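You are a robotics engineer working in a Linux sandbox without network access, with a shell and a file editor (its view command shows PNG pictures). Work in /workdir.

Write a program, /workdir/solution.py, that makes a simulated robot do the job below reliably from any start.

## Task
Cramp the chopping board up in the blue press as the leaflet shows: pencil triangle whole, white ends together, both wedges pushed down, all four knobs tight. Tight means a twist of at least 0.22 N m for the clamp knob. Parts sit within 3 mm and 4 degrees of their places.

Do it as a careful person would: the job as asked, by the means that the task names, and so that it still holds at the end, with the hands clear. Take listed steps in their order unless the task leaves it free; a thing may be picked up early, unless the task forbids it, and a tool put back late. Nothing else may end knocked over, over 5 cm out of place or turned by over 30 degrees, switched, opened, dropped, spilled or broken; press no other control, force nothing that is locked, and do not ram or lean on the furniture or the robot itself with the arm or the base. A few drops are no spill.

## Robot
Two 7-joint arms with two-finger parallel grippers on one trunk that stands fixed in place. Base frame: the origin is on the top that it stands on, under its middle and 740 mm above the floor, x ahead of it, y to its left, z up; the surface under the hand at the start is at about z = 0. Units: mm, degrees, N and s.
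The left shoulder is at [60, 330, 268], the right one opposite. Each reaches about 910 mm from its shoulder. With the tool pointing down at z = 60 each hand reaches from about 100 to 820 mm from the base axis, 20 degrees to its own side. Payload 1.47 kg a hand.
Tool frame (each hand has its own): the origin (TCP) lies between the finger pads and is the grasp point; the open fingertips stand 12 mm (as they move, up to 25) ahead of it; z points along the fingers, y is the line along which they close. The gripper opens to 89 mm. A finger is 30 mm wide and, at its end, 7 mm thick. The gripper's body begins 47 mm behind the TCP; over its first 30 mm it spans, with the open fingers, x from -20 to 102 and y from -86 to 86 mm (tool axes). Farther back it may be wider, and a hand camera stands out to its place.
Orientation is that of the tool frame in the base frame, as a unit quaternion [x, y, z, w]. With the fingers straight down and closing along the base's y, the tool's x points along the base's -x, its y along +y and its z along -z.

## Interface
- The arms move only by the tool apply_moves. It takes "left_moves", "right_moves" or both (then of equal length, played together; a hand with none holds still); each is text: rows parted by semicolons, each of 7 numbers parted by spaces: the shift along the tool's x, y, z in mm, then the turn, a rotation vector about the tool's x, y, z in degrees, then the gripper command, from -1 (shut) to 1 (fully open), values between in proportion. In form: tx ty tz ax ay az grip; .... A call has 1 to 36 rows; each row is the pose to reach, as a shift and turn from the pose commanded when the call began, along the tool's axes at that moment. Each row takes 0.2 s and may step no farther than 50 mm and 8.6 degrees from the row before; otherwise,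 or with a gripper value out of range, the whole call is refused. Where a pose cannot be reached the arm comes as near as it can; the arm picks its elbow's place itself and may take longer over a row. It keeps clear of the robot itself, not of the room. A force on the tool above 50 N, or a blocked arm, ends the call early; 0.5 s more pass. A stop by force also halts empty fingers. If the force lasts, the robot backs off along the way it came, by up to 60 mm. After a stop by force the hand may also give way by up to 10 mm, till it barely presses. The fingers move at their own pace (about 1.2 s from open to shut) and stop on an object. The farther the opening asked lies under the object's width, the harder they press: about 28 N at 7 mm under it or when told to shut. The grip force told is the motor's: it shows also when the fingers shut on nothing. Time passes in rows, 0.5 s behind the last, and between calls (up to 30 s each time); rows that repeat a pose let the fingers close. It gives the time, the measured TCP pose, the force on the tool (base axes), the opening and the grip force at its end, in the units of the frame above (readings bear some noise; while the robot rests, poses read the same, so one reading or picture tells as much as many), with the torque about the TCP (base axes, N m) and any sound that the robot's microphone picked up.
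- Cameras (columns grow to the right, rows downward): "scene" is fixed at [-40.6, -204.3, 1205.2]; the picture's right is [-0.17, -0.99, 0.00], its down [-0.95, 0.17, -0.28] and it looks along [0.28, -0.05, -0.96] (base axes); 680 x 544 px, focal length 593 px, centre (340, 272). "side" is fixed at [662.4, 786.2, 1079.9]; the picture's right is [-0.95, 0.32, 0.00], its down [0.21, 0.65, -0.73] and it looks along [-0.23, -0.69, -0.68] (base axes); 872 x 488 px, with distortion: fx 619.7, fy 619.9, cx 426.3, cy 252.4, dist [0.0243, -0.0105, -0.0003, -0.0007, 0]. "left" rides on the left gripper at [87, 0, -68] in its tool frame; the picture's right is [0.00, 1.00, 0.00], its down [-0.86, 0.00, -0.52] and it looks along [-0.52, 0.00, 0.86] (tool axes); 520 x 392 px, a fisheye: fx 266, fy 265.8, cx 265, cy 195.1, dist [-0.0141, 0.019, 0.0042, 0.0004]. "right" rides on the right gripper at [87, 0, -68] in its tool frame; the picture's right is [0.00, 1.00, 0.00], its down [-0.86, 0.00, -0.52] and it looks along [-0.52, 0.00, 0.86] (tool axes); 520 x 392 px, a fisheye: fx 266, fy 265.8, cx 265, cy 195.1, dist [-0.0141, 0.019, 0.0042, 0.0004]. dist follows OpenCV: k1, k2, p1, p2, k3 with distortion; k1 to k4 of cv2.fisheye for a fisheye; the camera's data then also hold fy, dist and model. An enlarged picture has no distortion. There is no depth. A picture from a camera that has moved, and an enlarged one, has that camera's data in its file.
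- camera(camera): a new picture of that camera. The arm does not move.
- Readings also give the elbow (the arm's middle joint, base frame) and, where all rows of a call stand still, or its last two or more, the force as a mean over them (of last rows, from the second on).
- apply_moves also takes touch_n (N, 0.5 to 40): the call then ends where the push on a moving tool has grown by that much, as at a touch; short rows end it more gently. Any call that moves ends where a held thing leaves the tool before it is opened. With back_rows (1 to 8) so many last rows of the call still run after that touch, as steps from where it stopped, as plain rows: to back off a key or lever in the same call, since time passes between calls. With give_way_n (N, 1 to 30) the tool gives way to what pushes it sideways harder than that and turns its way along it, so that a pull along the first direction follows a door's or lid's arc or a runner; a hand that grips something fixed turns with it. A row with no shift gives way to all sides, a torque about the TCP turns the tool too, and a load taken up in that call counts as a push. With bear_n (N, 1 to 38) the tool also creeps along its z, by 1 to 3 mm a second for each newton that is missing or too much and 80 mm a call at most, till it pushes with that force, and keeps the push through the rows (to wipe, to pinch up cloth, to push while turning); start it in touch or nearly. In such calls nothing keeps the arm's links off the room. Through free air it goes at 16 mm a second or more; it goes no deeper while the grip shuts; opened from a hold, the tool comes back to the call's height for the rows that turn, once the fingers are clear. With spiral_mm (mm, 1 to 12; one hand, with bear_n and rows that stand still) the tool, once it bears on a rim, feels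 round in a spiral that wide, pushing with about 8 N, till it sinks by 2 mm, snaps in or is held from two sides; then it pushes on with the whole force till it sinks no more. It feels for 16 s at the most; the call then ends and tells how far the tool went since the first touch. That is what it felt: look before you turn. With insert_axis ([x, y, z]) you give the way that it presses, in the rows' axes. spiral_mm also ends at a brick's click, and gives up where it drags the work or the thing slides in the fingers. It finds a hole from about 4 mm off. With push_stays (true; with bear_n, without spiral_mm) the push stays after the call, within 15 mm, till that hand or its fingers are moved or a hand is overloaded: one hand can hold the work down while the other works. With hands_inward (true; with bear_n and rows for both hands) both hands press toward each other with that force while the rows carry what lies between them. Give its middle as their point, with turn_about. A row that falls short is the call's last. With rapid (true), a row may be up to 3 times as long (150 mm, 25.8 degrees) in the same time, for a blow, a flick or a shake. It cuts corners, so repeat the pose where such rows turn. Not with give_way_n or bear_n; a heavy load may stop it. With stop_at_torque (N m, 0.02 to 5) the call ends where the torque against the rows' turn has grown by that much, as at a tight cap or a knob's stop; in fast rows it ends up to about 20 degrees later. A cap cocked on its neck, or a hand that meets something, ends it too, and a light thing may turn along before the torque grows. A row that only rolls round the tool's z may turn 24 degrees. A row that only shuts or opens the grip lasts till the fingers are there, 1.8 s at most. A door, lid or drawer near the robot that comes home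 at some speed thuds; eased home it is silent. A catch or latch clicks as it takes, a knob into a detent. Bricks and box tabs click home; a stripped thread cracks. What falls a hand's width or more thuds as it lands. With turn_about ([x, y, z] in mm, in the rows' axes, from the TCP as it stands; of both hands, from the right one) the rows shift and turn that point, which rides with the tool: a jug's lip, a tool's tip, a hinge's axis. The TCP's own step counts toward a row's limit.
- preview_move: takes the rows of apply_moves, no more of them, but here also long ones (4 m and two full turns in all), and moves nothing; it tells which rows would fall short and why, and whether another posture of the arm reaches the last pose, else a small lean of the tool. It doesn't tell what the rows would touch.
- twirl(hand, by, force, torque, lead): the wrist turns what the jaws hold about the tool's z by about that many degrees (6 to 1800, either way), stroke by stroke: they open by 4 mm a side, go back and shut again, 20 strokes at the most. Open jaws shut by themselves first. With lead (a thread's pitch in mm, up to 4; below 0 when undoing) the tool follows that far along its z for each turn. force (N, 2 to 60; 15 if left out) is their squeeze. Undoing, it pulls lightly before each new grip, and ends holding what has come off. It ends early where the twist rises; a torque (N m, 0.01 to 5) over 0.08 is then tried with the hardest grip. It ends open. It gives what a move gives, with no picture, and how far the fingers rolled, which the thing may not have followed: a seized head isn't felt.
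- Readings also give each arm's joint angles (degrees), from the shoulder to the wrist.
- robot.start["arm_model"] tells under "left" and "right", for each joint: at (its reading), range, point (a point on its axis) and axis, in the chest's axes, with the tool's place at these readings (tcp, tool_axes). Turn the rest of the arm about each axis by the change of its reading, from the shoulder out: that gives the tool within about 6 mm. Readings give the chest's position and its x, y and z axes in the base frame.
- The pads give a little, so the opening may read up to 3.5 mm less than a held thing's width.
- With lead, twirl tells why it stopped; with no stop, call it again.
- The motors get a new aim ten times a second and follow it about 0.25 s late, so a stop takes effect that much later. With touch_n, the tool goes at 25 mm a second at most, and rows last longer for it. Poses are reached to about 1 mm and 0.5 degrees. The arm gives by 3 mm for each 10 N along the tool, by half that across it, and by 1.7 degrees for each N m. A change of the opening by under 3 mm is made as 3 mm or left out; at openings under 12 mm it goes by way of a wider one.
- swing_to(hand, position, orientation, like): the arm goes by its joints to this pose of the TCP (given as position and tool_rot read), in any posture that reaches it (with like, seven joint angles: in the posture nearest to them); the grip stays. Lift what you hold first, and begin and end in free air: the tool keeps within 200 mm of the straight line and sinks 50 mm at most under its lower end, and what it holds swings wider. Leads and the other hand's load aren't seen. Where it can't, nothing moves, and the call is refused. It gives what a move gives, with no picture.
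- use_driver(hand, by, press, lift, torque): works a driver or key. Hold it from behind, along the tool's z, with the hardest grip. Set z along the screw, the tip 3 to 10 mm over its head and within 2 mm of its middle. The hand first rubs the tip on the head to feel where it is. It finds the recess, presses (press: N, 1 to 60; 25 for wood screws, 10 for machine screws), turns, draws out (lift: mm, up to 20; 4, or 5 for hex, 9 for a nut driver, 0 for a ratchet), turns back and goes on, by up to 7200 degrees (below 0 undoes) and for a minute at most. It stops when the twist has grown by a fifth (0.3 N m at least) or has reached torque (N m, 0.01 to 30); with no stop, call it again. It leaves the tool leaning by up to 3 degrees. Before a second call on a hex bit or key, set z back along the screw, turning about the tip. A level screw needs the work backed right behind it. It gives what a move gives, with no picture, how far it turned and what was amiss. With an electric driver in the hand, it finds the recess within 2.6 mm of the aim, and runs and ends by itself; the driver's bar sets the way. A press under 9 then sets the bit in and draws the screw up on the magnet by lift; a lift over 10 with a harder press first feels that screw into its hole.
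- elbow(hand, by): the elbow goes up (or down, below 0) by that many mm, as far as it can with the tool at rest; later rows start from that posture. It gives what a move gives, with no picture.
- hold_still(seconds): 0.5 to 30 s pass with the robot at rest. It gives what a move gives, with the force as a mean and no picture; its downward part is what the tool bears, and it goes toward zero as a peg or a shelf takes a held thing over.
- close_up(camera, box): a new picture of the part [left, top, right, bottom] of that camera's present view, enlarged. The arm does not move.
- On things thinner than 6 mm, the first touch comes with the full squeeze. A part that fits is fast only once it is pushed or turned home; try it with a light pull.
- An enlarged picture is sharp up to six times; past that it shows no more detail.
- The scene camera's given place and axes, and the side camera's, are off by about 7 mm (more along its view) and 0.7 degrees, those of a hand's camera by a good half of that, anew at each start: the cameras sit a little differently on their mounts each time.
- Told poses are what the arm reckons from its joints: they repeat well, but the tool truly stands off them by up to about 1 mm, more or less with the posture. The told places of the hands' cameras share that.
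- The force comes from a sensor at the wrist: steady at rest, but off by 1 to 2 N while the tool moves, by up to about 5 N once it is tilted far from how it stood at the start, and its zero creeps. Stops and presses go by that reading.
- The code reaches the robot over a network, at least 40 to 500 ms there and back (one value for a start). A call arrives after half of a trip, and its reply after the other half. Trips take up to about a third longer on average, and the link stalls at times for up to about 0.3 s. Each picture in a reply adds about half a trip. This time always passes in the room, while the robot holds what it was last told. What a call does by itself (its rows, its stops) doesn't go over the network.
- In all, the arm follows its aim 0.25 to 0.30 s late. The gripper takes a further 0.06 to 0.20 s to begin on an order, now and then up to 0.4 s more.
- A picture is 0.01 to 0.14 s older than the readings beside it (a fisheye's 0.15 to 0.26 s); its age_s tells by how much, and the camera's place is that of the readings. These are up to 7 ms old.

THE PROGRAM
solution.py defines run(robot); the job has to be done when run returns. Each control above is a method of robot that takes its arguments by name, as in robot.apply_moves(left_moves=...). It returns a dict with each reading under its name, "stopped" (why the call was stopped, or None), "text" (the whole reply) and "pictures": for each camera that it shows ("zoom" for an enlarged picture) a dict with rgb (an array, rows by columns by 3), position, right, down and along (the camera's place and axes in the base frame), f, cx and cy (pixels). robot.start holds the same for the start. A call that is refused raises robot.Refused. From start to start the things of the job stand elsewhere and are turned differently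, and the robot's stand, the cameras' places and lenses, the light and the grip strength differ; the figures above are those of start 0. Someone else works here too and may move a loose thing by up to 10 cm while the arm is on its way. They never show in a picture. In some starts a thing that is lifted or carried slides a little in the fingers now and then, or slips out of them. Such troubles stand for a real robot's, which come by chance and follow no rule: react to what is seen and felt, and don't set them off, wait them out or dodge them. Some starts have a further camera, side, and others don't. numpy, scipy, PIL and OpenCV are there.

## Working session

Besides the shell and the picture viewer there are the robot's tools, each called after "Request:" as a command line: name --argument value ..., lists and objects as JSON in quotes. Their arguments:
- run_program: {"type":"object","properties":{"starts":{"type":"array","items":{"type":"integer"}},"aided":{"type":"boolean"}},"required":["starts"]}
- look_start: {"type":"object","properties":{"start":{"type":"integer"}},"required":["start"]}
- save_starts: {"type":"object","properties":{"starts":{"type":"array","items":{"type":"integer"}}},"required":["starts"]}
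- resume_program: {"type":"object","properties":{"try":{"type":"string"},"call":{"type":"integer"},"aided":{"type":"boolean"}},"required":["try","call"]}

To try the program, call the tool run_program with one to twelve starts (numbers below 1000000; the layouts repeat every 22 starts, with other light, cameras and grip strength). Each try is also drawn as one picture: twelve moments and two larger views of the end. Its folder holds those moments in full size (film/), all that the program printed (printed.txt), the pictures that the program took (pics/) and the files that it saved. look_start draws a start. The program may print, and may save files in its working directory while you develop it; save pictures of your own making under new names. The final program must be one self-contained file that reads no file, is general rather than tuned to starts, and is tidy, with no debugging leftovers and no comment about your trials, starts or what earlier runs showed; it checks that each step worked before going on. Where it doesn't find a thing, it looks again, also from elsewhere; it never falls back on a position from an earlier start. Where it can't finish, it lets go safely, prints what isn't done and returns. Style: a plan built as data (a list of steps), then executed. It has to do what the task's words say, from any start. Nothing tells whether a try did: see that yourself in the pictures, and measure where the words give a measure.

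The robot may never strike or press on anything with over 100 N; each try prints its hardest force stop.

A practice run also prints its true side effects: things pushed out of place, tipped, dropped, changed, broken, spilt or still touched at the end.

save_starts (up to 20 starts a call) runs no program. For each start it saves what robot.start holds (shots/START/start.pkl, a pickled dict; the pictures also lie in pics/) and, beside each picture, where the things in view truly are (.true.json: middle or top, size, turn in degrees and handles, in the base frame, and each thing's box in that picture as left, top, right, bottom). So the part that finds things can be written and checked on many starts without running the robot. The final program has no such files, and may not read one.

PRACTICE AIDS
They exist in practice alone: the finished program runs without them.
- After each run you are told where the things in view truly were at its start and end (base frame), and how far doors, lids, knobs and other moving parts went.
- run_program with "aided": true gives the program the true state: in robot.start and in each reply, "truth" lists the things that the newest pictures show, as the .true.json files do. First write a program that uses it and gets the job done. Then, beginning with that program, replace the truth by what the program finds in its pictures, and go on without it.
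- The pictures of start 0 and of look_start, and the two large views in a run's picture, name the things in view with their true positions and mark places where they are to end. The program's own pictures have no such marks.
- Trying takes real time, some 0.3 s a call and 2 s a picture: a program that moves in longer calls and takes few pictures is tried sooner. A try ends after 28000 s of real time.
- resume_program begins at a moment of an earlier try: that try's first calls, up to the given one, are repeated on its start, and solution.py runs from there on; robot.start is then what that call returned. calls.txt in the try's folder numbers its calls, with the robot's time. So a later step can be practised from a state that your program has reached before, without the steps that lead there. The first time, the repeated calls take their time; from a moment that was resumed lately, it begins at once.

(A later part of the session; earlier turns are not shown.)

```bash
cd /workdir && cat src/d_arm.py src/b_see2.py
```

```text
# ---------------------------------------------------------------- an arm

WIDE_OPEN = 89.0
SHOULDER_HEIGHT, WRIST_BACK, WRIST_OUT = 268.0, 247.0, 76.0
FOLDED, STRETCHED, MOST_TWIST = 132.0, 642.0, 160.0
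CARRY_HEIGHT = 130.0
PARKING_BEARINGS = {"left": 105.0, "right": -55.0}
CAMERA = np.array([87.0, 0.0, -68.0])


class Arm:
    """One arm with its gripper and camera, and what it holds."""

    def __init__(self, robot, side, bench):
        self.robot, self.side, self.bench = robot, side, bench
        self.base, self.eye = ARM_BASES[side], Eye()
        self.handed = 1 if side == "right" else -1
        self.other_shoulder = SHOULDERS["left" if side == "right" else "right"]
        self.held = self.hold = self.held_width = None
        self.missed = []
        self.read(robot.start)
        self.opening = self.width

    def read(self, reply):
        def reading(name):
            return np.array(reply[f"{self.side}_{name}"], float)
        self.tool = pose(reading("position"), Rotation.from_quat(reading("tool_rot")).as_rotvec(degrees=True))
        self.force, self.moment, self.joints = reading("force"), reading("moment"), reading("joint angles")
        self.elbow = reading("elbow")
        self.width, self.stopped = float(reading("gripper_width")), reply["stopped"] or ""
        if self.held and self.width < self.held_width - 5:
            part, self.held = self.held, None
            part.last_seen = self.held_at()
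            raise Trouble(f"the {part.name} slipped out of the fingers")

    # -- reach and room

    def polar(self, tool):
        """A tool pose as radius, bearing, height, twist and two angles of lean."""
        offset = tool[:2, 3] - self.base
        bearing = np.degrees(np.arctan2(offset[1], offset[0]))
        local = flat(yaw=-bearing) @ tool @ DOWN
        lean = unit(np.cross((0, 0, 1), local[:3, 2])) * tilt_of(local)
        return np.array([norm(offset), bearing, tool[2, 3], yaw_of(turned(*-lean) @ local), lean[0], lean[1]])

    def from_polar(self, radius, bearing, height, twist, *lean):
        return flat(*self.base, 0, bearing) @ pose((radius, 0, height), (*lean, 0)) @ flat(yaw=twist) @ DOWN

    def reaches(self, tool):
        wrist = tool[:3, 3] - WRIST_BACK * tool[:3, 2]
        out = norm(wrist[:2] - self.base) - WRIST_OUT
        stretch = np.hypot(out, wrist[2] - SHOULDER_HEIGHT)
        twist, _, inward = self.polar(tool)[3:]
        spare = 45 * (tilt_of(tool @ DOWN) > 30)
        return (out > 20 + spare and FOLDED + spare <= stretch <= STRETCHED - spare
                and abs(twist) <= MOST_TWIST + 0.5 - 0.7 * spare and inward > -28
                and not any(norm(way[:2, 3]) < 25 and abs(way[2, 3]) < 150 and np.trace(way[:3, :3]) > 2.75
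                            for way in (inv(goal) @ tool for goal in self.missed)))

    def obstacles(self, part):
        return self.bench.near(part.at, part.shape.radius + 330, part) + [self.other_shoulder]

    def room(self, tool, enough, hold=None, part=None):
        """How much room the hand has at that pose, with what it holds."""
        part, hold = part or self.held, self.hold if hold is None else hold
        points = hand_points(tool, part.shape.size[1] if part else self.opening)
        if part:
            points = np.vstack([points, moved(tool @ hold, part.shape.points)])
        return min(clearance(points, self.bench.things(part) + [self.other_shoulder], enough), points[:, 2].min())

    # -- moving

    def order(self, control, **details):
        try:
            self.read(control(**details))
        except self.robot.Refused as refusal:
            raise Trouble(f"the {self.side} arm refused a move: {refusal}") from refusal

    def play(self, rows, **options):
        """Sends rows of shift and turn; tells whether one of the options ended them early."""
        grip = np.clip(2 * self.opening / WIDE_OPEN - 1, -1, 1)
        text = "; ".join(" ".join(f"{value:.3f}" for value in (*row, grip)) for row in rows)
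        self.order(self.robot.apply_moves, **{f"{self.side}_moves": text}, **options)
        if self.stopped and not options:
            raise Trouble(f"the {self.side} arm was stopped: {self.stopped}")
        return bool(self.stopped)

    def follow(self, poses, rest=2, **options):
        for start in range(0, len(poses), 20):
            ways = [inv(self.tool) @ goal for goal in poses[start:start + 20]]
            if self.play([(*way[:3, 3], *turn_of(way)) for way in self.line(np.eye(4), ways[0], 48, 8.4) + ways[1:]
                          + ways[-1:] * rest], **options):
                return True
            short = inv(self.tool) @ poses[start + len(ways) - 1]
            if not options and (norm(short[:3, 3]) > 15 or norm(turn_of(short)) > 6):
                raise Trouble(f"the {self.side} arm fell short of its aim")
        return False

    @staticmethod
    def line(first, last, step, turn=7.5):
        way = inv(first) @ last
        count = int(max(norm(way[:3, 3]) / step, norm(turn_of(way)) / turn)) + 1
        return [between(first, last, (k + 1) / count) for k in range(count)]

    def move(self, goal, step=30):
        self.follow(self.line(self.tool, goal, step))

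    def feel(self, goal, force, step=3):
        """Goes toward the goal slowly; tells whether it touched something on the way."""
        return self.follow(self.line(self.tool, goal, step), touch_n=force)

    def shift(self, way):
        self.play([(*way @ self.tool[:3, :3], 0, 0, 0)] * 2)

    def press(self, goal, most, patience=0, along=(0, 0, -1)):
        """Pushes straight to the goal with that force at most, making up for how the arm gives; then eases off."""
        aim, unloaded, stalls, along = self.tool[:3, 3].copy(), self.force, 0, np.array(along)
        for _ in range(50):
            way, force = goal[:3, 3] - self.tool[:3, 3], self.force - unloaded
            left, push = way @ along, -force @ along
            stalls += push > most
            if left < 0.4 or stalls > patience:
                break
            ahead = 0 if push > most else np.clip(left, 1.4, 2.5 if push < most - 8 else 1.4)
            step = 0.7 * (way - left * along) + 0.2 * (force + push * along) + ahead * along
            self.shift(step)
            aim += step
        self.shift(self.tool[:3, 3] - aim)

    def lift(self, by):
        self.move(raised(self.tool, by), 15)

    def arc(self, start, end, height, bulge):
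        """A way round the arm's base, no lower than that height, as a list of poses."""
        start, end = start.copy(), end.copy()
        start[2], end[2] = max(start[2], height), max(end[2], height)
        change = end - start
        length = norm([abs(change[0]) + 3 * abs(bulge), np.radians(change[1]) * max(start[0], end[0]), change[2]])
        count = int(max(length / 38, np.hypot(change[1] + change[3], norm(change[4:]) + 0.5 * abs(change[1])) / 7)) + 1
        poses = []
        for share in np.linspace(0, 1, count + 1):
            radius, *rest = start + share * change
            farthest = WRIST_OUT + np.sqrt(STRETCHED ** 2 - (rest[1] + WRIST_BACK - SHOULDER_HEIGHT) ** 2)
            poses.append(self.from_polar(min(radius + bulge * np.sin(np.pi * share), max(farthest, min(start[0], end[0]))), *rest))
        return poses

    def raise_elbow(self):
        """Lifts the elbow when it has drifted aside from the line between the shoulder and the wrist."""
        x, y = unit(backed(self.tool, WRIST_BACK)[:2, 3] - self.base)
        if abs((self.elbow[:2] - self.base) @ (-y, x)) > 75:
            self.order(self.robot.elbow, hand=self.side, by=250)

    def high_pose(self):
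        """A pose high above the bench, near the hand's bearing, at which the arm can change its posture."""
        _, bearing, _, twist = self.polar(self.tool)[:4]
        return self.from_polar(520, self.handed * min(self.handed * bearing, 55), 360, np.clip(twist, -120, 120), 0, 0)

    def unwind(self, high):
        """Swings the arm, whose upper arm twists as it moves about, to that pose in its plain posture."""
        _, bearing, _, twist = self.handed * self.polar(high)[:4]
        self.order(self.robot.swing_to, hand=self.side, position=high[:3, 3].tolist(),
                   orientation=Rotation.from_matrix(high[:3, :3]).as_quat().tolist(),
                   like=[bearing, 9, 0, 84, 0, 87, -twist])

    def travel(self, goal, lowest=CARRY_HEIGHT):
        """Goes to the goal through free air; a goal that the empty hand misses is not chosen again."""
        missed = self.missed
        self.missed = missed if self.held else missed + [goal]
        self.go_round(goal, lowest)
        self.missed = missed
        if abs(self.joints[2]) > 75:
            high = self.high_pose()
            self.go_round(high, CARRY_HEIGHT)
            self.unwind(high)
            self.go_round(goal, lowest)

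    def go_round(self, goal, lowest):
        """Goes up, round and down to the goal, on the lowest way that has room."""
        self.raise_elbow()
        start, end = self.polar(self.tool), self.polar(goal)
        wound = -self.handed * self.joints[6]
        start[3] = wound + wrapped(start[3] - wound)
        best, way, given = 1.0, None, None
        for height, bulge in itertools.product((lowest, 170, 230, 340), (0, 70, -70, 150)):
            poses = self.arc(start, end, height, bulge)
            if bulge >= 0 or min(self.polar(tool)[0] for tool in poses) > 220:
                first, *rooms, last = (self.room(tool, 16) for tool in poses)
                given = given or (first, last)
                room = min([16, *rooms] + [room for room, least in zip((first, last), given) if room < least - 1])
                if room > best + 0.5:
                    best, way = room, poses
                if room >= 16:
                    break
        if way is None:
            raise Trouble(f"the {self.side} arm has no clear way")
        stops = [self.tool] + way + [goal]
        self.follow([tool for first, last in zip(stops, stops[1:]) if not np.allclose(first, last, atol=0.02)
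                     for tool in self.line(first, last, 45)] or [goal])
        self.raise_elbow()

    def retreat(self):
        """Gets the hand up and away from the work, with empty fingers opened first."""
        if not self.held and self.width > self.opening + 5:
            self.grip(self.width + 7)
        if not self.held and tilt_of(self.tool @ DOWN) > 30:
            self.move(backed(self.tool, 60), 15)
        if self.tool[2, 3] < CARRY_HEIGHT + 25:
            self.lift(CARRY_HEIGHT + 30 - self.tool[2, 3])

    def clear_of(self, tool):
        """The nearest pose with room: above that one with a part in hand, else back along the fingers."""
        poses = [raised(tool, by) if self.held else backed(tool, by) for by in range(14, 150, 8)]
        return max(poses, key=lambda near: self.room(near, 14))

    def park(self):
        parked = self.from_polar(420, PARKING_BEARINGS[self.side], 360, 0, 0, 0)
        if norm(self.tool[:3, 3] - parked[:3, 3]) > 20:
            self.travel(parked)

    def grip(self, opening):
        self.opening = opening
        self.play([np.zeros(6)])

    def let_go(self, margin):
        part, self.held = self.held, None
        part.put(self.tool @ self.hold)
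        self.grip(min(self.width + margin, WIDE_OPEN))

    def roll(self, angle, step, **options):
        count = int(abs(angle) / step - 1e-6) + 1
        return self.play([(0, 0, 0, 0, 0, angle * (k + 1) / count) for k in range(count)], **options)

    def bear(self, force, seconds=0.6, **options):
        return self.play([np.zeros(6)] * round(5 * seconds), bear_n=force, **options)

    # -- looking

    def look(self):
        picture = self.robot.camera(camera=self.side)["pictures"][self.side]
        return View(picture, self.eye, self.tool, self.width)

    @staticmethod
    def viewpoint(x, y, height, yaw, pitch):
        """The tool pose that puts the camera at that place."""
        return flat(x, y, height, yaw) @ DOWN @ turned(y=pitch) @ pose(-CAMERA)

    def look_at(self, point, yaw, height=230):
        """Takes a picture from above that point, or from as near to that as the arm can."""
        self.opening = WIDE_OPEN
        inward = unit(self.base - point[:2])
        for back, up, turn in itertools.product((0, 50, -50, 110, -110, 180, 250), (0, 70, 150), (0, 180, 90, -90)):
            tool = self.viewpoint(*(point[:2] + back * inward), height + up, yaw + turn, 20)
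            if self.reaches(tool) and self.room(tool, 20) >= 20:
                self.travel(tool)
                return self.look()
        raise Trouble(f"the {self.side} hand can't look there")

    def check_hold(self):
        """Sees how the held part lies in the fingers now."""
        view, pads = self.look(), pose((0, 0, fingertip(self.width) - 6))

        def refit(hold):
            def placing(values, _):
                return self.tool @ pads @ pose(values[:3], (0, values[3], values[4])) @ inv(pads) @ hold
            fit = align(self.held.shape, [view], placing, (1, 0.3, 2, 1.5, 0.3), (6, 4, 3, 2, 1.5, 1.5))
            return fit.support, inv(self.tool) @ placing(fit.values, view)
        support, hold = refit(self.hold)
        if support < 0.65:
            slides = [pose((dx, 0, dz)) @ pads @ turned(y=pitch) @ inv(pads) @ self.hold
                      for dx, dz, pitch in itertools.product((-7, 0, 7), (0, 6), (-8, 0, 8))]
            support, hold = max([(support + 0.12, hold)] + [refit(slid) for slid in slides], key=lambda found: found[0])
        if support < 0.5:
            raise Trouble(f"the {self.held.name} is not seen in the fingers")
        self.hold = hold

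    def carrying(self, at):
        """The tool pose that puts the held part at that pose."""
        return at @ inv(self.hold)

    def held_at(self):
        return self.tool @ self.hold


# ---------------------------------------------------------------- finding a part that has fallen

RESTS = {"stave": [np.eye(4), turned(x=90)], "strip": [np.eye(4), turned(x=90)], "bar": [np.eye(4), turned(x=90)],
         "wedge": [np.eye(4), turned(y=90 - WEDGE_SLOPE), turned(x=90), FLIPPED],
         "knob": [np.eye(4), turned(y=90), turned(y=64), FLIPPED]}


def relief(things, area):
    """How high the things stand on each cell of the area; their walls are set back a little."""
    x, y = np.meshgrid(np.arange(*area[0], CELL), np.arange(*area[1], CELL), indexing="ij")
    heights = np.zeros(x.shape, np.float32)
    for thing in things:
        near = np.hypot(x - thing.at[0, 3], y - thing.at[1, 3]) < thing.shape.radius
        feet = moved(inv(thing.at), np.stack([x[near], y[near], 0 * x[near]], -1))
        for normals, offsets in thing.shape.planes:
            rate = normals @ thing.at[2, :3]
            share = (offsets - 2 - feet @ normals.T) / np.where(np.abs(rate) < 1e-6, 1e-6, rate)
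            top, bottom = share[:, rate > -1e-6].min(1), share[:, rate <= -1e-6].max(1)
            heights[near] = np.maximum(heights[near], np.where(top > bottom, top + 2, 0))
    return heights


class Clues:
    """The edges and colours in a view that the known things do not account for."""

    def __init__(self, view, kind, things):
        self.view, lines, bodies = view, *np.zeros((2, *view.light.shape), np.uint8)
        for thing in things:
            middles, directions, *_ = outline(thing.shape, view, thing.at, [other for other in things if other is not thing])
            for ends in zip(*(view.pixels(moved(thing.at, middles + k * directions)) for k in (-4, 4))):
                cv2.line(lines, *np.int32(np.round(ends)).tolist(), 1, 3)
            if thing.kind == kind:
                bodies |= view.cover(thing.shape, thing.at)
        self.colour = view.colour(kind) * (1 - 0.5 * np.float32(bodies))
        slopes = [cv2.Sobel(view.smooth, -1, *order, scale=0.2) / (norm(view.smooth, axis=2, keepdims=True) + 20)
                  for order in ((1, 0), (0, 1))]
        across = np.array([norm(slopes[1] * np.cos(angle) - slopes[0] * np.sin(angle), axis=2)
                           for angle in np.arange(8) * np.pi / 8])
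        self.edges = np.float32(ramp(across - 1.5 * np.roll(across, 4, axis=0), 0.01, 0.12) * (1 - 0.65 * lines))

    def rate(self, shape, turns, middles, blur):
        """Sums of edge evidence and of colour evidence, each with its weight, for many poses of the shape."""
        view = self.view
        to_camera = np.float32(inv(view.at))
        turns, middles = to_camera[:3, :3] @ turns, middles @ to_camera[:3, :3].T + to_camera[:3, 3]

        def placed(points):
            return np.float32(points) @ turns.transpose(0, 2, 1) + middles[:, None]

        def cells(pixels):
            columns, rows = np.moveaxis(np.int32(pixels + 0.5), -1, 0)
            return rows.clip(0, view.free.shape[0] - 1), columns.clip(0, view.free.shape[1] - 1)
        spots, directions, normal_a, normal_b, lengths = shape.edge_spots
        eyes = -np.einsum("nij,ni->nj", turns, middles)
        facing_a, facing_b = (eyes @ normal.T > (normal * spots).sum(1) for normal in (normal_a, normal_b))
        weights = lengths * ((facing_a != facing_b) + 0.4 * (facing_a & facing_b & ((normal_a * normal_b).sum(1) < 0.6)))
        pixels = view.lens(placed(spots))
        along = view.lens(placed(spots + directions)) - pixels
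        bins = np.int32(np.arctan2(along[..., 1], along[..., 0]) * 8 / np.pi + 8.5) % 8
        width = 2 * int(blur) + 1
        edges = np.array([cv2.GaussianBlur(cv2.dilate(image, np.ones((width, width), np.uint8)), (0, 0), blur)
                          for image in self.edges])
        edge, inner = cells(pixels), cells(view.lens(placed(spots * (1 - 7 / shape.size))))
        shown, free = weights * view.free[edge], view.free[inner]
        return np.array([(shown * edges[(bins, *edge)]).sum(1), np.maximum(shown.sum(1), 0.4 * weights.sum(1)),
                         (free * self.colour[inner]).sum(1), free.sum(1) + 1])


def hunt(part, views, area, things):
    """Likely poses of a part that may lie anyhow on the bench or on the things, by breeding guesses.

    A guess holds a rest, x, y, yaw and two angles of lean. Returns the best poses, each with whether it leans.
    """
    shape, chance, corner = part.shape, np.random.default_rng(1), np.array(area)[:, 0]
    heights, clues = relief(things, area), [Clues(view, part.kind, things) for view in views]
    rests, body = np.array(RESTS[part.kind])[:, :3, :3], shape.points[::len(shape.points) // 150 + 1]
    body = np.float32(np.vstack([body, shape.corners]))

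    def placed(guesses):
        turns = Rotation.from_euler("xyz", guesses[:, [5, 4, 3]], degrees=True).as_matrix() @ rests[np.int32(guesses[:, 0])]
        points = body @ np.float32(turns).transpose(0, 2, 1)
        cells = np.int32((points[..., :2] + np.float32(guesses[:, None, 1:3] - corner)) / CELL + 0.5)
        ground = heights[cells[..., 0].clip(0, heights.shape[0] - 1), cells[..., 1].clip(0, heights.shape[1] - 1)]
        return np.float32(turns), np.float32(np.c_[guesses[:, 1:3], (ground - points[..., 2]).max(1)])

    def rated(guesses, blur):
        turns, middles = placed(guesses)
        edge, edge_weight, colour, colour_weight = sum(clue.rate(shape, turns, middles, blur) for clue in clues)
        return edge / edge_weight * (0.15 + colour / colour_weight) * np.where(guesses[:, 4:].any(1), 0.93, 1)

    def fittest(guesses, scores, count):
        guesses = guesses[np.argsort(-scores)]
        niches = np.c_[guesses[:, 0], guesses[:, 1:3] / (0.3 * shape.radius + 10), guesses[:, 3] % 360 / 45,
                       guesses[:, 4:].any(1)]
        return guesses[np.sort(np.unique(np.floor(niches), axis=0, return_index=True)[1])[:count]]
    ground = np.stack([*(np.indices(heights.shape) * CELL + corner[:, None, None]), heights + 18], -1).reshape(-1, 3)
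    sights = np.array([clue.view.sample(clue.view.free, ground) for clue in clues])
    odds = ((sights * [clue.view.sample(clue.colour, ground) for clue in clues]).sum(0) / (sights.sum(0) + 0.3)) ** 4 + 1e-4
    count, lean = 12000, np.array([min(25, 900 / shape.radius), 25])
    guesses = np.c_[chance.integers(len(rests), size=count), ground[chance.choice(len(odds), count, p=odds / odds.sum()), :2],
                    chance.uniform(0, 360, count), chance.normal(0, lean, (count, 2)) * (chance.random((count, 2)) < 0.4)]
    for parents, blur in ((300, 4), (200, 3), (100, 2.5), (60, 2), (40, 1.5), (30, 1), (20, 1), (12, 0.7), (12, 0.7)):
        best = fittest(guesses, rated(guesses, blur), parents)
        young = np.repeat(best, 3000 // parents, axis=0)
        steps = chance.normal(size=young.shape) * (chance.random(young.shape) < 0.6) * blur
        steps *= (0, max(1.5, shape.radius / 15), 1.5, 150 / shape.radius, *(lean / 8))
        steps[:, 1:3] = Rotation.from_euler("z", young[:, 3:4], degrees=True).apply(np.c_[steps[:, 1:3], steps[:, 0]])[:, :2]
        young += steps
        young[chance.random(len(young)) < 0.25, 4:] = 0
        changed = chance.random(len(young)) < 0.1
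        young[changed, 0] = chance.integers(len(rests), size=changed.sum())
        guesses = np.vstack([best, young])
    best = fittest(guesses, rated(guesses, 0.7), 12)
    return [(np.block([[turn, middle[:, None]], [np.eye(4)[3:]]]), guess[4:].any()) for guess, turn, middle in zip(best, *placed(best))]
```

```bash
cd /workdir && cat src/b_see.py
```

```text
# ---------------------------------------------------------------- seeing

class Eye:
    """What is known of one hand's camera: how it sits on its mount, and how it shows the bench's colour."""

    def __init__(self):
        self.mount, self.calibrated, self.tint = np.eye(4), False, None

    def learn_tint(self, views):
        grid = np.stack(np.meshgrid(np.arange(120, 700, 8), np.arange(-850, 350, 8), 0), -1).reshape(-1, 3)
        tints = np.concatenate([view.sample(view.tint, grid[view.shows(grid)]) for view in views])
        self.tint = np.median(tints, axis=0)
        for reach in (0.1, 0.06, 0.04):
            self.tint = tints[norm(tints - self.tint, axis=1) < reach].mean(0)


class View:
    """One picture of a hand's fisheye camera."""

    def __init__(self, picture, eye, tool, opening):
        self.eye, self.tool = eye, tool
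        self.rgb = picture["rgb"].astype(np.float32)
        self.focal = np.array([picture["f"], picture.get("fy", picture["f"])])
        self.centre = np.array([picture["cx"], picture["cy"]]) - 0.5
        self.bend = np.r_[np.array(picture["dist"], float)[3::-1], 1.0]
        u, _, v = np.linalg.svd(np.array([picture["right"], picture["down"], picture["along"]], float).T)
        self.told = pose(picture["position"])
        self.told[:3, :3] = u @ v
        self.smooth = cv2.GaussianBlur(self.rgb, (0, 0), 0.6)
        logs = np.log(cv2.GaussianBlur(self.rgb, (0, 0), 1.0) + 4)
        self.light, self.tint = logs.mean(2), logs[..., :2] - logs[..., 1:]
        self.free = self.free_of_hand(opening)
        self.colours = {}

    @property
    def at(self):
        return self.told @ self.eye.mount

    def lens(self, points):
        """The pixels of points that are given in the camera's frame."""
        x, y, z = np.moveaxis(points, -1, 0)
        off = np.sqrt(x * x + y * y) + 1e-9
        angle = np.minimum(np.arctan2(off, z), 1.5)
        scale = angle * np.polyval(self.bend.astype(x.dtype), angle * angle) / off
        return np.stack([way * scale * float(focal) + float(centre)
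                         for way, focal, centre in zip((x, y), self.focal, self.centre)], -1)

    def pixels(self, points):
        return self.lens(moved(inv(self.at), points))

    def free_of_hand(self, opening):
        rows, columns = self.light.shape
        y, x = np.mgrid[:rows, :columns]
        free = (np.hypot(x - self.centre[0], y - self.centre[1]) < 1.08 * self.focal[0]) & (y < 0.885 * rows)
        free &= (x > 2) & (x < columns - 3) & (y > 2)
        hand = np.zeros((rows, columns), np.uint8)
        for prism in gripper(opening).fingers.prisms:
            hull = cv2.convexHull(np.int32(self.pixels(moved(self.tool, prism.reshape(-1, 3)))))
            cv2.fillConvexPoly(hand, hull, 1)
        hand[int(0.83 * rows):, :columns // 2 - 40] = hand[int(0.83 * rows):, columns // 2 + 40:] = 1
        margin = 9 if self.eye.calibrated else 29
        return np.float32(free & (cv2.dilate(hand, np.ones((margin, margin), np.uint8)) == 0))

    @staticmethod
    def read(image, pixels):
        """The image's values at any array of pixels."""
        spots = np.float32(pixels).reshape(-1, 2)
        padded = np.vstack([spots, np.zeros((1000 - len(spots) % 1000, 2), np.float32)]).reshape(-1, 1000, 2)
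        values = cv2.remap(image, padded, None, cv2.INTER_LINEAR)
        return values.reshape(-1, *image.shape[2:])[:len(spots)].reshape(pixels.shape[:-1] + image.shape[2:])

    def sample(self, image, points):
        return self.read(image, self.pixels(points))

    def shows(self, points):
        return self.sample(self.free, points) > 0.99

    def cover(self, shape, at):
        """The mask of the pixels that a part covers."""
        mask = np.zeros(self.light.shape, np.uint8)
        slices = [shape.skin[np.abs(shape.skin[:, 0] - x) < 30] for x in np.arange(-180, 181, 45)]
        for piece in shape.prisms if len(shape.prisms) > 1 else slices:
            if piece.size:
                cv2.fillConvexPoly(mask, cv2.convexHull(np.int32(self.pixels(moved(at, piece.reshape(-1, 3))) + 0.5)), 1)
        return mask

    def colour(self, kind):
        """For each pixel, from 0 to 1, how much it looks like that kind of thing."""
        if not self.colours:
            red, yellow = np.moveaxis(self.tint - self.eye.tint.astype(np.float32), 2, 0)
            bench = np.float32((np.hypot(red, yellow) < 0.07) & (self.free > 0))
            weight = bench
            for _ in range(3):
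                total, count = (cv2.resize(cv2.GaussianBlur(cv2.resize(image, None, fx=0.125, fy=0.125,
                                                                       interpolation=cv2.INTER_AREA), (0, 0), 5),
                                           self.light.shape[::-1]) for image in (self.light * weight, weight))
                usual = np.percentile(self.light[bench > 0] if bench.any() else self.light, 40)
                light = self.light - (total + 0.01 * usual) / (count + 0.01)
                weight = np.float32(bench * (np.abs(light + 0.1) < 0.25))
            grey = ramp(np.hypot(red + 0.25, yellow + 0.18), 0.14, 0.07)
            brass = ramp(yellow - np.abs(red), 0.25, 0.4)
            self.colours = {
                "press": ramp(-red, 0.22, 0.33) * ramp(-yellow, 0.08, 0.2) * (1 - 0.7 * grey),
                "leaflet": ramp(np.hypot(red + 0.23, yellow + 0.1), 0.2, 0.13) * ramp(light, 0.15, 0.35),
                "rack": ramp(light, -0.15, -0.45),
                "strip": ramp(-red, 0.22, 0.4) * ramp(yellow, -0.12, 0.0),
                "wedge": ramp(red, 0.25, 0.42),
                "bar": ramp(red + 0.6 * yellow, 0.06, 0.14) * ramp(red, 0.36, 0.26) * ramp(red, 0, 0.06)
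                       * ramp(light, 0.35, 0.2),
                "knob": np.maximum(grey * ramp(light, 0.3, 0.1), brass),
                "brass": brass,
                "stave": ramp(light, 0.15, 0.33) * ramp(np.abs(red + 0.05), 0.33, 0.26),
            }
        return np.float32(self.colours[kind])


def outline(shape, view, at, blockers):
    """Short pieces of the shape's edges that the view shows.

    Returns their middles and directions in the shape's frame, their weights, which side should be
    the brighter one, and the share of the outline that lies in the picture.
    """
    to_camera = inv(view.at) @ at
    eye = inv(to_camera)[:3, 3]
    first, last, normal_a, normal_b = shape.edges.transpose(1, 0, 2)
    sight = unit(eye - (first + last) / 2)
    facing_a, facing_b = (normal_a * sight).sum(1), (normal_b * sight).sum(1)
    crease = (facing_a > 0) & (facing_b > 0) & ((normal_a * normal_b).sum(1) < 0.6)
    used = np.flatnonzero(crease | ((facing_a > 0) != (facing_b > 0)))
    lengths = norm(view.lens(moved(to_camera, first[used])) - view.lens(moved(to_camera, last[used])), axis=1)
    counts = np.clip(np.round(lengths / 7), 1, 60).astype(int)
    edge = np.repeat(used, counts)
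    share = np.concatenate([(np.arange(count) + 0.5) / count for count in counts])[:, None]
    middles, directions = first[edge] + share * (last - first)[edge], unit(last - first)[edge]
    up_a, up_b = normal_a[edge] @ at[2, :3], normal_b[edge] @ at[2, :3]
    underside = (np.minimum(up_a, up_b) < -0.7) & (moved(at, middles)[:, 2] < BAR_TOP)
    weights = np.where(underside, 0.25, 1.0) * np.repeat(np.minimum(lengths / counts / 7, 1), counts)
    brighter = np.where((up_a > up_b)[:, None], -normal_b[edge], -normal_a[edge])
    brighter *= (crease[edge] & (np.abs(up_a - up_b) > 0.6))[:, None]
    open_to_eye = ~shape.hides(middles, eye)
    points = moved(at, middles)
    shown = open_to_eye & view.shows(points)
    for blocker in blockers:
        to_blocker = inv(blocker.at)
        shown &= ~blocker.shape.hides(moved(to_blocker, points), moved(to_blocker, view.at[:3, 3]))
    seen = weights[shown].sum() / max(weights[open_to_eye].sum(), 1e-6)
    return middles[shown], directions[shown], weights[shown], brighter[shown], seen


def find_edges(view, to_camera, pieces, span):
    """Looks across each piece for the picture's edge; returns its pixel, the way across and its contrast."""
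    middles, directions, _, brighter, _ = pieces
    pixels = view.lens(moved(to_camera, middles))
    along = unit(view.lens(moved(to_camera, middles + 0.3 * directions)) - pixels)
    across = along[:, ::-1] * (1, -1)
    side = np.sign(((view.lens(moved(to_camera, middles + 0.3 * brighter)) - pixels) * across).sum(1))
    steps = np.arange(-2 * span - 1.5, 2 * span + 1.51, 0.5)
    line = pixels[:, None] + steps[:, None] * across[:, None]
    profile = np.mean([view.read(view.smooth, line + k * along[:, None]) for k in (-2, -0.7, 0.7, 2)], axis=0)
    change, steps = profile[:, 3:] - profile[:, :-3], steps[:-3] + 0.75
    contrast = norm(change, axis=2) / (norm(profile, axis=2).mean(1, keepdims=True) + 20)
    contrast *= np.where(side[:, None] * change.sum(2) < 0, 0.3, 1)
    peaks = (contrast[:, 1:-1] >= contrast[:, :-2]) & (contrast[:, 1:-1] >= contrast[:, 2:])
    best = 1 + np.argmax(peaks * contrast[:, 1:-1] * np.exp(-0.5 * (steps[1:-1] / span) ** 2), axis=1)
    before, peak, after = (contrast[np.arange(len(best)), best + k] for k in (-1, 0, 1))
    fine = np.clip(0.25 * (after - before) / (np.abs(2 * peak - before - after) + 1e-9), -0.25, 0.25)
    return pixels + (steps[best] + fine)[:, None] * across, across, peak * peaks.any(1)


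Fit = namedtuple("Fit", "values support seen")


def align(shape, views, placing, spreads, spans, blockers=()):
    """Fits a shape's edges to the views.

    placing(values, view) gives the shape's pose for that view; spreads tell how far each value may be off.
    """
    values, spreads = np.zeros(len(spreads)), np.array(spreads, float)
    support = seen = 0.0
    for span in spans:
        marks = []
        for view in views:
            at = placing(values, view)
            pieces = outline(shape, view, at, blockers)
            seen = max(seen, pieces[4])
            if pieces[2].sum() > 1:
                marks.append((view, inv(view.at), pieces[0], pieces[2], *find_edges(view, inv(view.at) @ at, pieces, span)))
        if not marks:
            return Fit(values, 0.0, 0.0)

        def misses(trial):
            return np.concatenate([((view.lens(moved(to_camera @ placing(trial, view), middles)) - found) * across).sum(1)
                                   for view, to_camera, middles, _, found, across, _ in marks])
        weights, contrast = (np.concatenate([mark[k] for mark in marks]) for k in (3, 6))
        miss = misses(values)
        slopes = np.array([(misses(values + 0.01 * step) - miss) / 0.01 for step in np.eye(len(values))]).T
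        change = np.zeros(len(values))
        for scale in (span, 0.6 * span, 0.4 * span, 0.3 * span, 0.3 * span):
            trust = weights * contrast ** 2 / (contrast ** 2 + 0.04 ** 2) / (1 + ((miss + slopes @ change) / scale) ** 2)
            change = -np.linalg.solve(slopes.T @ (slopes * trust[:, None]) + np.diag(spreads ** -2),
                                      slopes.T @ (trust * miss) + values / spreads ** 2)
        values = values + change
        support = np.average(ramp(np.abs(miss + slopes @ change), 1.6, 0.6) * ramp(contrast, 0.015, 0.05), weights=weights)
    return Fit(values, support, seen)


def likeness(kind, shape, at, views, blockers=()):
    """From -1 to 1: how much more the shape's place looks like that kind than its surroundings do."""
    scores, weights, top_only = [], [], kind in ("stave", "bar") and abs(at[2, 0]) < 0.7
    points, normals = moved(at, shape.skin), shape.skin_normals @ at[:3, :3].T
    inner = moved(at, shape.skin * (1 - 5 / shape.size))
    for view in views:
        eye = view.at[:3, 3]
        facing = (unit(eye - points) * normals).sum(1).clip(0) * (normals[:, 2] > (0.5 if top_only else -1))
        weight = facing * view.shows(inner)
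        for blocker in blockers:
            weight = weight * ~blocker.shape.hides(moved(inv(blocker.at), points), moved(inv(blocker.at), eye))
        if weight.sum() > 0.25 * facing.sum():
            body = view.cover(shape, at)
            ring = cv2.dilate(body, np.ones((11, 11), np.uint8)) > cv2.dilate(body, np.ones((3, 3), np.uint8))
            colour = view.colour(kind)
            around = np.average(colour[ring], weights=view.free[ring] + 1e-6) if ring.any() else 0
            scores.append(np.average(view.sample(colour, inner), weights=weight) - around)
            weights.append(weight.sum() / norm(eye - at[:3, 3]) ** 2)
    return np.average(scores, weights=weights) if scores else None


CELL = 2.5


def plan_view(kind, views, area, height, blockers=()):
    """The kind's colour as seen from straight above, on a level at that height, and how well each cell is seen."""
    x, y = np.meshgrid(np.arange(*area[0], CELL), np.arange(*area[1], CELL), indexing="ij")
    points = np.stack([x, y, np.full(x.shape, height)], -1)
    total, count = np.zeros(x.shape, np.float32), np.zeros(x.shape, np.float32)
    for view in views:
        eye, pixels = view.at[:3, 3], view.pixels(points)
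        weight = view.read(view.free, pixels) * ((eye[2] - height) / norm(points - eye, axis=-1)) ** 8
        for blocker in blockers:
            weight *= ~blocker.shape.hides(moved(inv(blocker.at), points.reshape(-1, 3)),
                                           moved(inv(blocker.at), eye)).reshape(x.shape)
        total += weight * view.read(view.colour(kind), pixels)
        count += weight
    return total / (count + 0.003)


def spot(image, area, patches, yaws, most, apart):
    """The best places of a pattern in a plan view, as (score, x, y, yaw).

    The pattern is a list of patches (x range, y range, weight); a patch counts with its mean.
    """
    reach = int(max(np.hypot(np.abs(xs).max(), np.abs(ys).max()) for xs, ys, _ in patches) / CELL) + 2
    i, j = np.mgrid[-reach:reach + 1, -reach:reach + 1] * CELL
    scores = []
    for yaw in np.radians(yaws):
        x, y = i * np.cos(yaw) + j * np.sin(yaw), j * np.cos(yaw) - i * np.sin(yaw)
        pattern = np.zeros(x.shape, np.float32)
        for xs, ys, weight in patches:
            inside = np.prod([ramp(v - low, -2, 2) * ramp(high - v, -2, 2) for v, (low, high) in ((x, xs), (y, ys))], axis=0)
            pattern += weight * inside / inside.sum()
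        scores.append(cv2.filter2D(image, -1, pattern, borderType=cv2.BORDER_CONSTANT))
    best, yaw_index = np.max(scores, axis=0), np.argmax(scores, axis=0)
    i, j = np.indices(best.shape) * CELL
    found = []
    for _ in range(most):
        peak = np.unravel_index(best.argmax(), best.shape)
        yaw = yaws[yaw_index[peak]]
        found.append((best[peak], area[0][0] + i[peak], area[1][0] + j[peak], yaw))
        c, s, di, dj = np.cos(np.radians(yaw)), np.sin(np.radians(yaw)), i - i[peak], j - j[peak]
        best = np.where((np.abs(di * c + dj * s) < apart[0]) & (np.abs(dj * c - di * s) < apart[1]), -9, best)
    return found


def rectangle(length, width):
    """The pattern of a rectangle that stands out from what is around it."""
    a, b = length / 2, width / 2
    ends = min(0.25, 0.1 + 0.15 * width / length)
    return [((-a, a), (-b, b), 1.0),
            ((-a, a), (b + 2, b + 10), ends - 0.5), ((-a, a), (-b - 10, -b - 2), ends - 0.5),
            ((a + 2, a + 10), (-b, b), -ends), ((-a - 10, -a - 2), (-b, b), -ends)]


def settle(shape, at, views, spans=(5, 3, 2, 1.5), blockers=(), free=False):
    """Refines a pose by its edges: on its level, or freely. Returns the pose and the fit."""
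    def placing(values, _):
        shift, turn = (values[:3], values[3:]) if free else ((*values[:2], 0), (0, 0, values[2]))
        return pose(at[:3, 3] + shift, turn) @ pose(-at[:3, 3]) @ at
    turn = 300 / max(shape.radius, 20)
    fit = align(shape, views, placing, (10, 10, 10, turn, turn, turn) if free else (10, 10, turn), spans, blockers)
    return placing(fit.values, None), fit


def by_holes(at, views):
    """A lying bar's pose by its dark holes, which show much better than its ends; None if they are not there."""
    x, y = np.meshgrid(np.arange(-40, 40.1, 0.25), np.arange(-20, 20.1, 0.25), indexing="ij")
    holes, expected, in_sight = [], [], False
    for end in (-STUD_Y, STUD_Y):
        points = moved(at, np.stack([x + end, y, np.full(x.shape, BAR.size[2] / 2)], -1))
        middle = points.mean((0, 1))
        view = max(views, key=lambda view: view.shows(middle) / norm(view.at[:3, 3] - middle))
        light, shown = view.sample(view.light, points), view.shows(points)
        light = np.where(shown, light, np.median(light[shown]) if shown.any() else np.float32(0))
        dark = (cv2.GaussianBlur(light, (0, 0), 24) - cv2.GaussianBlur(light, (0, 0), 10)) * (abs(x) < 25) * (abs(y) < 7)
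        in_sight |= view.shows(middle)
        if dark.max() > 0.13:
            holes.append(points[np.unravel_index(dark.argmax(), dark.shape)])
            expected.append(middle)
    if len(holes) == 2 and abs(norm(holes[1] - holes[0]) - 2 * STUD_Y) < 6:
        way = holes[1] - holes[0]
        return flat(*np.mean(holes, axis=0)[:2], at[2, 3], np.degrees(np.arctan2(way[1], way[0])))
    if len(holes) == 1:
        return flat(*(holes[0] - expected[0])) @ at
    return None if in_sight else at


def pencil_match(at, views):
    """How well the marks on a stave's top agree with each stave of the board, as it lies and turned end for end."""
    x, y = np.meshgrid(np.arange(-80, 80.1, 1.5), np.arange(-12, 12.1, 1.5), indexing="ij")
    points = moved(at, np.stack([x, y, np.full(x.shape, 10.0)], -1))
    ends = [moved(at, [(side * along, across, 10) for along in (102, 104, 106) for across in (-8, 0, 8)]) for side in (-1, 1)]
    total, count, whiteness = np.zeros(x.shape), np.full(x.shape, 1e-20), np.zeros((2, 2))
    for view in (view for view in views if unit(view.at[:3, 3] - at[:3, 3]) @ at[:3, 2] > 0.2):
        weight = norm(view.at[:3, 3] - at[:3, 3]) ** -6
        light, shown = np.float32(np.log(view.sample(view.smooth, points).mean(-1) + 4)), view.shows(points)
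        paper = cv2.blur(cv2.dilate(light * shown, np.ones((9, 9), np.uint8)), (5, 5))
        total += weight * shown * (paper - light).clip(0, 1)
        count += weight * shown
        for k, end in enumerate(ends):
            if view.shows(end).all():
                whiteness[k] += weight * np.array([-view.sample(view.tint, end).sum(-1).mean() + view.eye.tint.sum(), 1])
    shown = count > 1e-19
    dark = (total / count)[shown]
    white = ramp(whiteness[:, 0] / (whiteness[:, 1] + 1e-25), 0.1, 0.3) - 0.5 * (whiteness[:, 1] > 0)
    scores = np.zeros((len(STAVES), 2))
    for (k, place), (way, sign) in itertools.product(enumerate(STAVE_PLACES), enumerate((1, -1))):
        spots, nearest = np.stack([sign * x, sign * y + place], -1)[shown], np.inf
        for a, b in zip(PENCIL_TRIANGLE, np.roll(PENCIL_TRIANGLE, 1, axis=0)):
            share = ((spots - a) @ (b - a) / ((b - a) @ (b - a))).clip(0, 1)
            nearest = np.minimum(nearest, norm(spots - a - share[:, None] * (b - a), axis=1))
        line = np.exp(-0.5 * (nearest / 2.5) ** 2)
        if len(dark) > 50:
            scores[k, way] = unit(dark - dark.mean()) @ unit(line - line.mean()) + 0.2 * sign * (white[0] - white[1])
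    return scores


def calibrate(eye, views, press, blockers=()):
    """Finds how the camera sits on its mount from views of the press; returns the press's pose and the fit."""
    def mount_of(values):
        return pose(values[3:6], values[6:])

    def press_of(values):
        return flat(press[0, 3] + values[0], press[1, 3] + values[1], 0, yaw_of(press) + values[2])

    def placing(values, view):
        return view.at @ inv(view.told @ mount_of(values)) @ press_of(values)
    fit = align(PRESS, views, placing, (10, 10, 2, 4, 4, 6, 0.5, 0.5, 0.5), (7, 5, 4, 3, 2, 1.5, 1.5), blockers)
    eye.mount, eye.calibrated = mount_of(fit.values), True
    return press_of(fit.values), fit
```

```bash
cd /workdir && cat dev/off.py dev/spill.py dev/hooks.py log.sh resume.sh; ls runs | tail -30
```

```text
import glob,json,sys,time,numpy as np,cv2
from PIL import Image
exec(open('/workdir/src/a_geo.py').read()+open('/workdir/src/b_see.py').read()+open('/workdir/src/b_see2.py').read()+open('/workdir/src/c_bench.py').read())
np.set_printoptions(precision=2,suppress=True,linewidth=170)
NOM=pose((86.5,0,-68));NOM[:3,:3]=np.array([[0,1,0],[-.856,0,-.517],[-.517,0,.856]]).T
def loadv(f,eye,opening=89):
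    d=json.load(open(f.replace('.png','.json')));d['rgb']=np.array(Image.open(f).convert('RGB'))
    T=pose(d['position']);T[:3,:3]=np.array([d['right'],d['down'],d['along']]).T
    return View(d,eye,T@inv(NOM),opening)
def load007(s):
    fs=[f for f in sorted(glob.glob(f'/workdir/runs/007_start{s}/pics/*t.png')) if '000_' not in f]
    E={'left':Eye(),'right':Eye()}
    V=[loadv(f,E['left' if 'left' in f else 'right']) for f in fs]
    E['right'].learn_tint(V[:3]);E['left'].learn_tint(V[6:8])
    return E,V
def draw(view,items,z=2,gam=.7):
    im=cv2.resize(np.uint8(255*(view.rgb/255)**gam),None,fx=z,fy=z,interpolation=cv2.INTER_CUBIC)
    for shape,at in items:
        m,d,w,_,_=outline(shape,view,at,())
        for p,t,ww in zip(m,d,w):
            a=(view.pixels(moved(at,[p]))[0]+.5)*z-.5
            cv2.circle(im,tuple(np.int32(a*8)),7,(255,255,0) if ww>.3 else (0,255,255),-1,cv2.LINE_AA,3)
    return im
def grid(ims,cols,out='/workdir/v/m.png'):
    ims=list(ims)+[0*ims[0]]*(-len(ims)%cols)
    Image.fromarray(np.vstack([np.hstack(ims[i:i+cols]) for i in range(0,len(ims),cols)])).save(out)
def cal007(s):
    A=((0,800),(-1000,500))
    E,V=load007(s);S=V[:3]+V[6:8]
    sc,x,y,yaw=spot(plan_view('press',S,A,20),A,rectangle(234,389),np.arange(-30,31,2),1,(100,100))[0]
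    P1,f=settle(PRESS,flat(x-7.5,y,0,yaw),V[:3],(9,7,5,3,2))
    for h,vs in (('right',V[:6]),('left',V[6:])): P2,f=calibrate(E[h],vs,P1)
    return E,V,P2
def ortho(v,c,h,half=70,k=3):
    x,y=np.meshgrid(np.arange(half,-half,-1/k),np.arange(half,-half,-1/k),indexing='ij')
    im=v.sample(v.rgb,np.stack([x+c[0],y+c[1],0*x+h],-1))
    im=np.uint8(255*(im/max(im.max(),1))**.6)
    for g in range(0,2*half+1,10):
        im[min(g*k,len(im)-1),:6]=255;im[:6,min(g*k,len(im)-1)]=255
    im[half*k,:14]=255;im[:14,half*k]=255
    return im
def state(run,step):
    for line in open(f'/workdir/runs/{run}/states.txt'):
        n,calls,text=line.split(' ',2)
        if int(n)==step: d=json.loads(text)
    b=Bench();r=lambda a:None if a is None else np.array(a)
    for t,(at,place,seen,h) in zip([b.press,b.leaflet,b.rack]+b.parts,d['things']): t.at,t.place,t.last_seen=r(at),r(place),r(seen)
    b.border=np.float32(d['border']);E={}
    for s,(m,t) in zip(('left','right'),d['eyes']):
        E[s]=Eye();E[s].mount,E[s].tint,E[s].calibrated=r(m),r(t),True
    return b,E
def pics(run):
    import os
    return sorted([f for f in glob.glob(f'/workdir/runs/{run}/pics/*t.png') if '/000_' not in f],key=lambda f:int(os.path.basename(f).split('_')[0]))

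# ================= dev: lets parts fall on purpose, to test the recovery
_SP = dict(done=set(), rng=None, truth=[])
_CHANCE = dict(stave=.25, strip=.5, wedge=.7, bar=.4, knob=.6)
_fetch0 = Job.fetch
def _fetch(self, name, **k):
    _fetch0(self, name, **k)
    arm = self.arm
    if _SP['rng'] is None:
        _SP['rng'] = np.random.default_rng(int(abs(arm.eye.mount[:3, 3]).sum() * 1e4))
    rng, part = _SP['rng'], arm.held
    if id(part) not in _SP['done']:
        _SP['done'].add(id(part))
        if rng.random() < _CHANCE[part.kind]:
            arm.spill_in = int(rng.integers(3, 22))
Job.fetch = _fetch
_play0 = Arm.play
def _play(self, rows, **options):
    left = getattr(self, 'spill_in', None)
    if left is None or not self.held:
        self.spill_in = None
        return _play0(self, rows, **options)
    if not options and len(rows) <= left:
        self.spill_in -= len(rows)
        return _play0(self, rows, **options)
    self.spill_in = None
    wide = min(self.width + 14, 89)
    rows = [np.zeros(6)] * 3 if options else (list(rows) + [rows[-1]] * 3)[:left + 3]
    text = "; ".join(" ".join(f"{v:.3f}" for v in (*row, 2 * wide / 89 - 1 if k >= len(rows) - 3 else -1)) for k, row in enumerate(rows))
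    self.order(self.robot.apply_moves, **{f"{self.side}_moves": text})
    print('!!SPILL', self.held.name, _p(self.held_at()), 'press', _p(inv(self.bench.press.at) @ self.held_at()))
    part, self.held = self.held, None
    part.last_seen = self.tool @ self.hold
    self.opening = wide
    raise Trouble(f"the {part.name} was spilt")
Arm.play = _play
_get0 = _Robot.__getattr__
def _get(s, n):
    f = _get0(s, n)
    def g(*a, **k):
        r = f(*a, **k)
        if n == 'camera' and r.get('truth'): _SP['truth'] = r['truth']
        return r
    return g
_Robot.__getattr__ = _get
_ff0 = Bench.find_fallen
def _ff(self, part, views, area):
    found = _ff0(self, part, views, area)
    mid = np.mean(area, axis=1)
    ts = [t for t in _SP['truth'] if part.kind in t['name'] and 'centre' in t]
    at = found[0][1][:3, 3] if found else np.r_[mid, 0]
    ts = sorted(ts, key=lambda t: norm(np.array(t['centre']) - at))[:2]
    print('     TRUTH', [(t['centre'], t['yaw'], t['tilt']) for t in ts])
    return found
Bench.find_fallen = _ff


# ================= dev hooks
import time as _time, functools as _ft, traceback as _tb, pickle as _pk
np.set_printoptions(precision=1, suppress=True, linewidth=200)
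_S = dict(calls=0, pics=0, t=0, depth=0, job=None)
def _p(at):
    return 'None' if at is None else f"({at[0,3]:.1f},{at[1,3]:.1f},{at[2,3]:.1f} y{yaw_of(at):.1f} t{min(tilt_of(at),180-tilt_of(at)):.1f})"
def _s(v):
    if isinstance(v, np.ndarray) and v.shape == (4, 4): return _p(v)
    if isinstance(v, Thing): return v.name + _p(v.at)
    if isinstance(v, Arm): return v.side
    if isinstance(v, Grasp): return f"G[{v.score:.1f} {_p(v.tool)} o{v.opening:.0f}]"
    if isinstance(v, Fit): return f"Fit[s{v.support:.2f} seen{v.seen:.2f} {np.round(v.values,1)}]"
    if isinstance(v, (float, np.floating)): return f"{v:.2f}"
    if isinstance(v, (Job, Bench, View, Eye, Shape)) or callable(v): return ''
    if isinstance(v, (list, tuple)): return '[' + ','.join(_s(x) for x in v[:5]).strip(',') + ']'
    return str(v)
def _trace(owner, name, after=None, enter=False):
    f = getattr(owner, name, None) if owner else globals().get(name)
    if f is None: return
    static = owner and isinstance(owner.__dict__.get(name), staticmethod)
    @_ft.wraps(f)
    def g(*a, **k):
        head = name + '(' + ' '.join(x for x in [_s(v) for v in a] + [f'{n}={_s(v)}' for n, v in k.items()] if x) + ')'
        if enter: print(f"#{_S['calls']} t{_S['t']:.0f} >> {head}")
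        r = f(*a, **k)
        if not enter or r is not None: print(f"#{_S['calls']}   {head} -> {_s(r)} {after(*a) if after else ''}")
        return r
    if owner: setattr(owner, name, staticmethod(g) if static else g)
    else: globals()[name] = g
def _st(a, *_):
    s = f"| {_p(a.tool)} f{a.force} m{np.round(a.moment*100).astype(int)} w{a.width}"
    if a.held is not None: s += ' part' + _p(inv(a.bench.press.at) @ a.tool @ a.hold)
    return s + (' STOP:' + a.stopped[:90] if a.stopped and 'as was asked' not in a.stopped else '')
for _n in ('feel', 'bear', 'roll', 'grip', 'shift'): _trace(Arm, _n, _st)
_trace(Arm, 'travel', lambda a, g, *_: f"err{a.tool[:3,3]-g[:3,3]} q{a.joints.round()}")
_trace(Arm, 'unwind', lambda a, *_: str(a.joints.round()))
_trace(Arm, 'look', lambda a: f"pic{_S['pics']}")
_trace(Arm, 'check_hold', lambda a: 'hold' + _p(a.hold) + str(turn_of(DOWN @ a.hold).round(1)))
for _n in ('fetch', 'search', 'put_aside', 'recover', 'lower_onto_rails', 'shove', 'push_down', 'wind', 'rearrange', 'over_studs', 'slide_wedge', 'drag', 'loosen', 'search_near', 'spare_place'): _trace(Job, _n, enter=True)
_trace(Job, 'locate', lambda j, a, p, *_: _s(p)); _trace(Job, 'inspect', lambda j, p, place, *_: str(np.array(j.offset(p, place))) + ' sup ' + ' '.join(f'{v:.2f}' for v in _S.pop('sup', [])))
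_trace(Bench, 'find_fallen')
for _n in ('pick_up', 'set_down'): _trace(None, _n, enter=True)
_trace(None, 'calibrate')
_trace(Thing, 'lose')
_align = align
def align(*a, **k):
    r = _align(*a, **k)
    import sys
    who = sys._getframe(1).f_code.co_name, sys._getframe(2).f_code.co_name
    if who[0] == 'refit' and who[1] == 'check_hold' : print('      ', who[1], _s(r))
    if 'inspect' in who: _S.setdefault('sup', []).append(r.support)
    return r
class _Robot:
    def __init__(s, r): s.r = r; s.start = r.start; s.Refused = r.Refused
    def __getattr__(s, n):
        def f(*a, **k):
            _S['calls'] += 1
            r = getattr(s.r, n)(*a, **k)
            _S['t'] = r.get('time', _S['t']) or _S['t']; _S['pics'] += len(r.get('pictures') or {})
            if 'crack' in r['text']: print('!!SOUND crack')
            if n in ('elbow', 'swing_to'): print('   ', n, k, r.get(k['hand'] + '_joint angles'))
            return r
        return f
def _dump(job):
    import json
    def r(a): return None if a is None else np.round(a, 5).tolist()
    b = job.bench
    return json.dumps(dict(things=[(r(t.at), r(t.place), r(t.last_seen), getattr(t, 'height', None)) for t in [b.press, b.leaflet, b.rack] + b.parts],
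        border=r(b.border), eyes=[(r(a.eye.mount), r(a.eye.tint)) for a in job.arms.values()]))
def _load(job, text):
    import json
    d = json.loads(text); b = job.bench
    def r(a): return None if a is None else np.array(a)
    for t, (at, place, seen, h) in zip([b.press, b.leaflet, b.rack] + b.parts, d['things']):
        t.at, t.place, t.last_seen, t.height = r(at), r(place), r(seen), h
        if seen is not None and t.last_seen.shape == (3,): t.last_seen = flat(*seen)
    b.border = np.float32(d['border'])
    for a, (m, t) in zip(job.arms.values(), d['eyes']): a.eye.mount, a.eye.tint, a.eye.calibrated = r(m), r(t), True
def _wrapstep(n, st):
    def skill(job, **k):
        _S['job'] = job
        if _S.get('state'): _load(job, _S.pop('state'))
        if n and _S.get('step') != n:
            with open('states.txt', 'a') as f: f.write(f"{n} {_S['calls']} {_dump(job)}\n")
        _S['step'] = n
        print(f"#{_S['calls']} t{_S['t']:.0f} ===== {n} {st.what} {k} real{_time.time()-_S['t0']:.0f}")
        st.skill(job, **k)
        if st.skill.__name__ == 'survey':
            for t in job.bench.things(): print('   ', _s(t), end='')
            print('\n    missing', [p.name for p in job.bench.parts if p.at is None])
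    return Step(st.what, skill, st.details)
PLAN = [_wrapstep(n, st) for n, st in enumerate(PLAN)]
_attempt = attempt
def attempt(action, *a, **k):
    def act():
        try: action(*a, **k)
        except Trouble: print('!!TROUBLE', end=' '); raise
    return _attempt(act)
_run = run
def run(robot):
    _S['t0'] = _time.time()
    try: _run(_Robot(robot))
    except Exception: print('!!CRASH', _tb.format_exc())
    print(f"END calls {_S['calls']} pics {_S['pics']} t{_S['t']} real{_time.time()-_S['t0']:.0f}")
    print('\n' * 3000)
#!/bin/bash
# log.sh RUNDIR [from-pattern] [to-pattern]
grep -v '^$' /workdir/runs/$1/printed.txt | cut -c1-${W:-210} | sed -n "/${2:-.}/,/${3:-^END}/p"
#!/bin/bash
# resume.sh RUNDIR STEP [extra files]
cd /workdir
python3 - "$1" "$2" <<'P'
import sys,glob,os
run,step=sys.argv[1],int(sys.argv[2])
f=glob.glob(f'runs/{run}/**/states.txt',recursive=True)[0]
for line in open(f):
    n,calls,text=line.split(' ',2)
    if int(n)==step:
        open('dev/_resume.py','w').write(f"\n_S['state']={text.strip()!r}\n_S['calls']={calls}\nPLAN=PLAN[{step+int(os.environ.get('SHIFT',0))}:]\n")
        print('resume',run,'call',calls)
P
./build.sh dev dev/_resume.py "${@:3}"
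026_start15
026_start16
026_start17
026_start18
026_start19
026_start24
026_start35
026_start7
027_start0
028_start17
029_start17
030_start17
031_start22
031_start25
031_start27
031_start29
031_start30
031_start33
031_start34
031_start36
031_start37
031_start38
032_start0
032_start1
032_start14
032_start17
032_start2
032_start3
032_start6
032_start9
```

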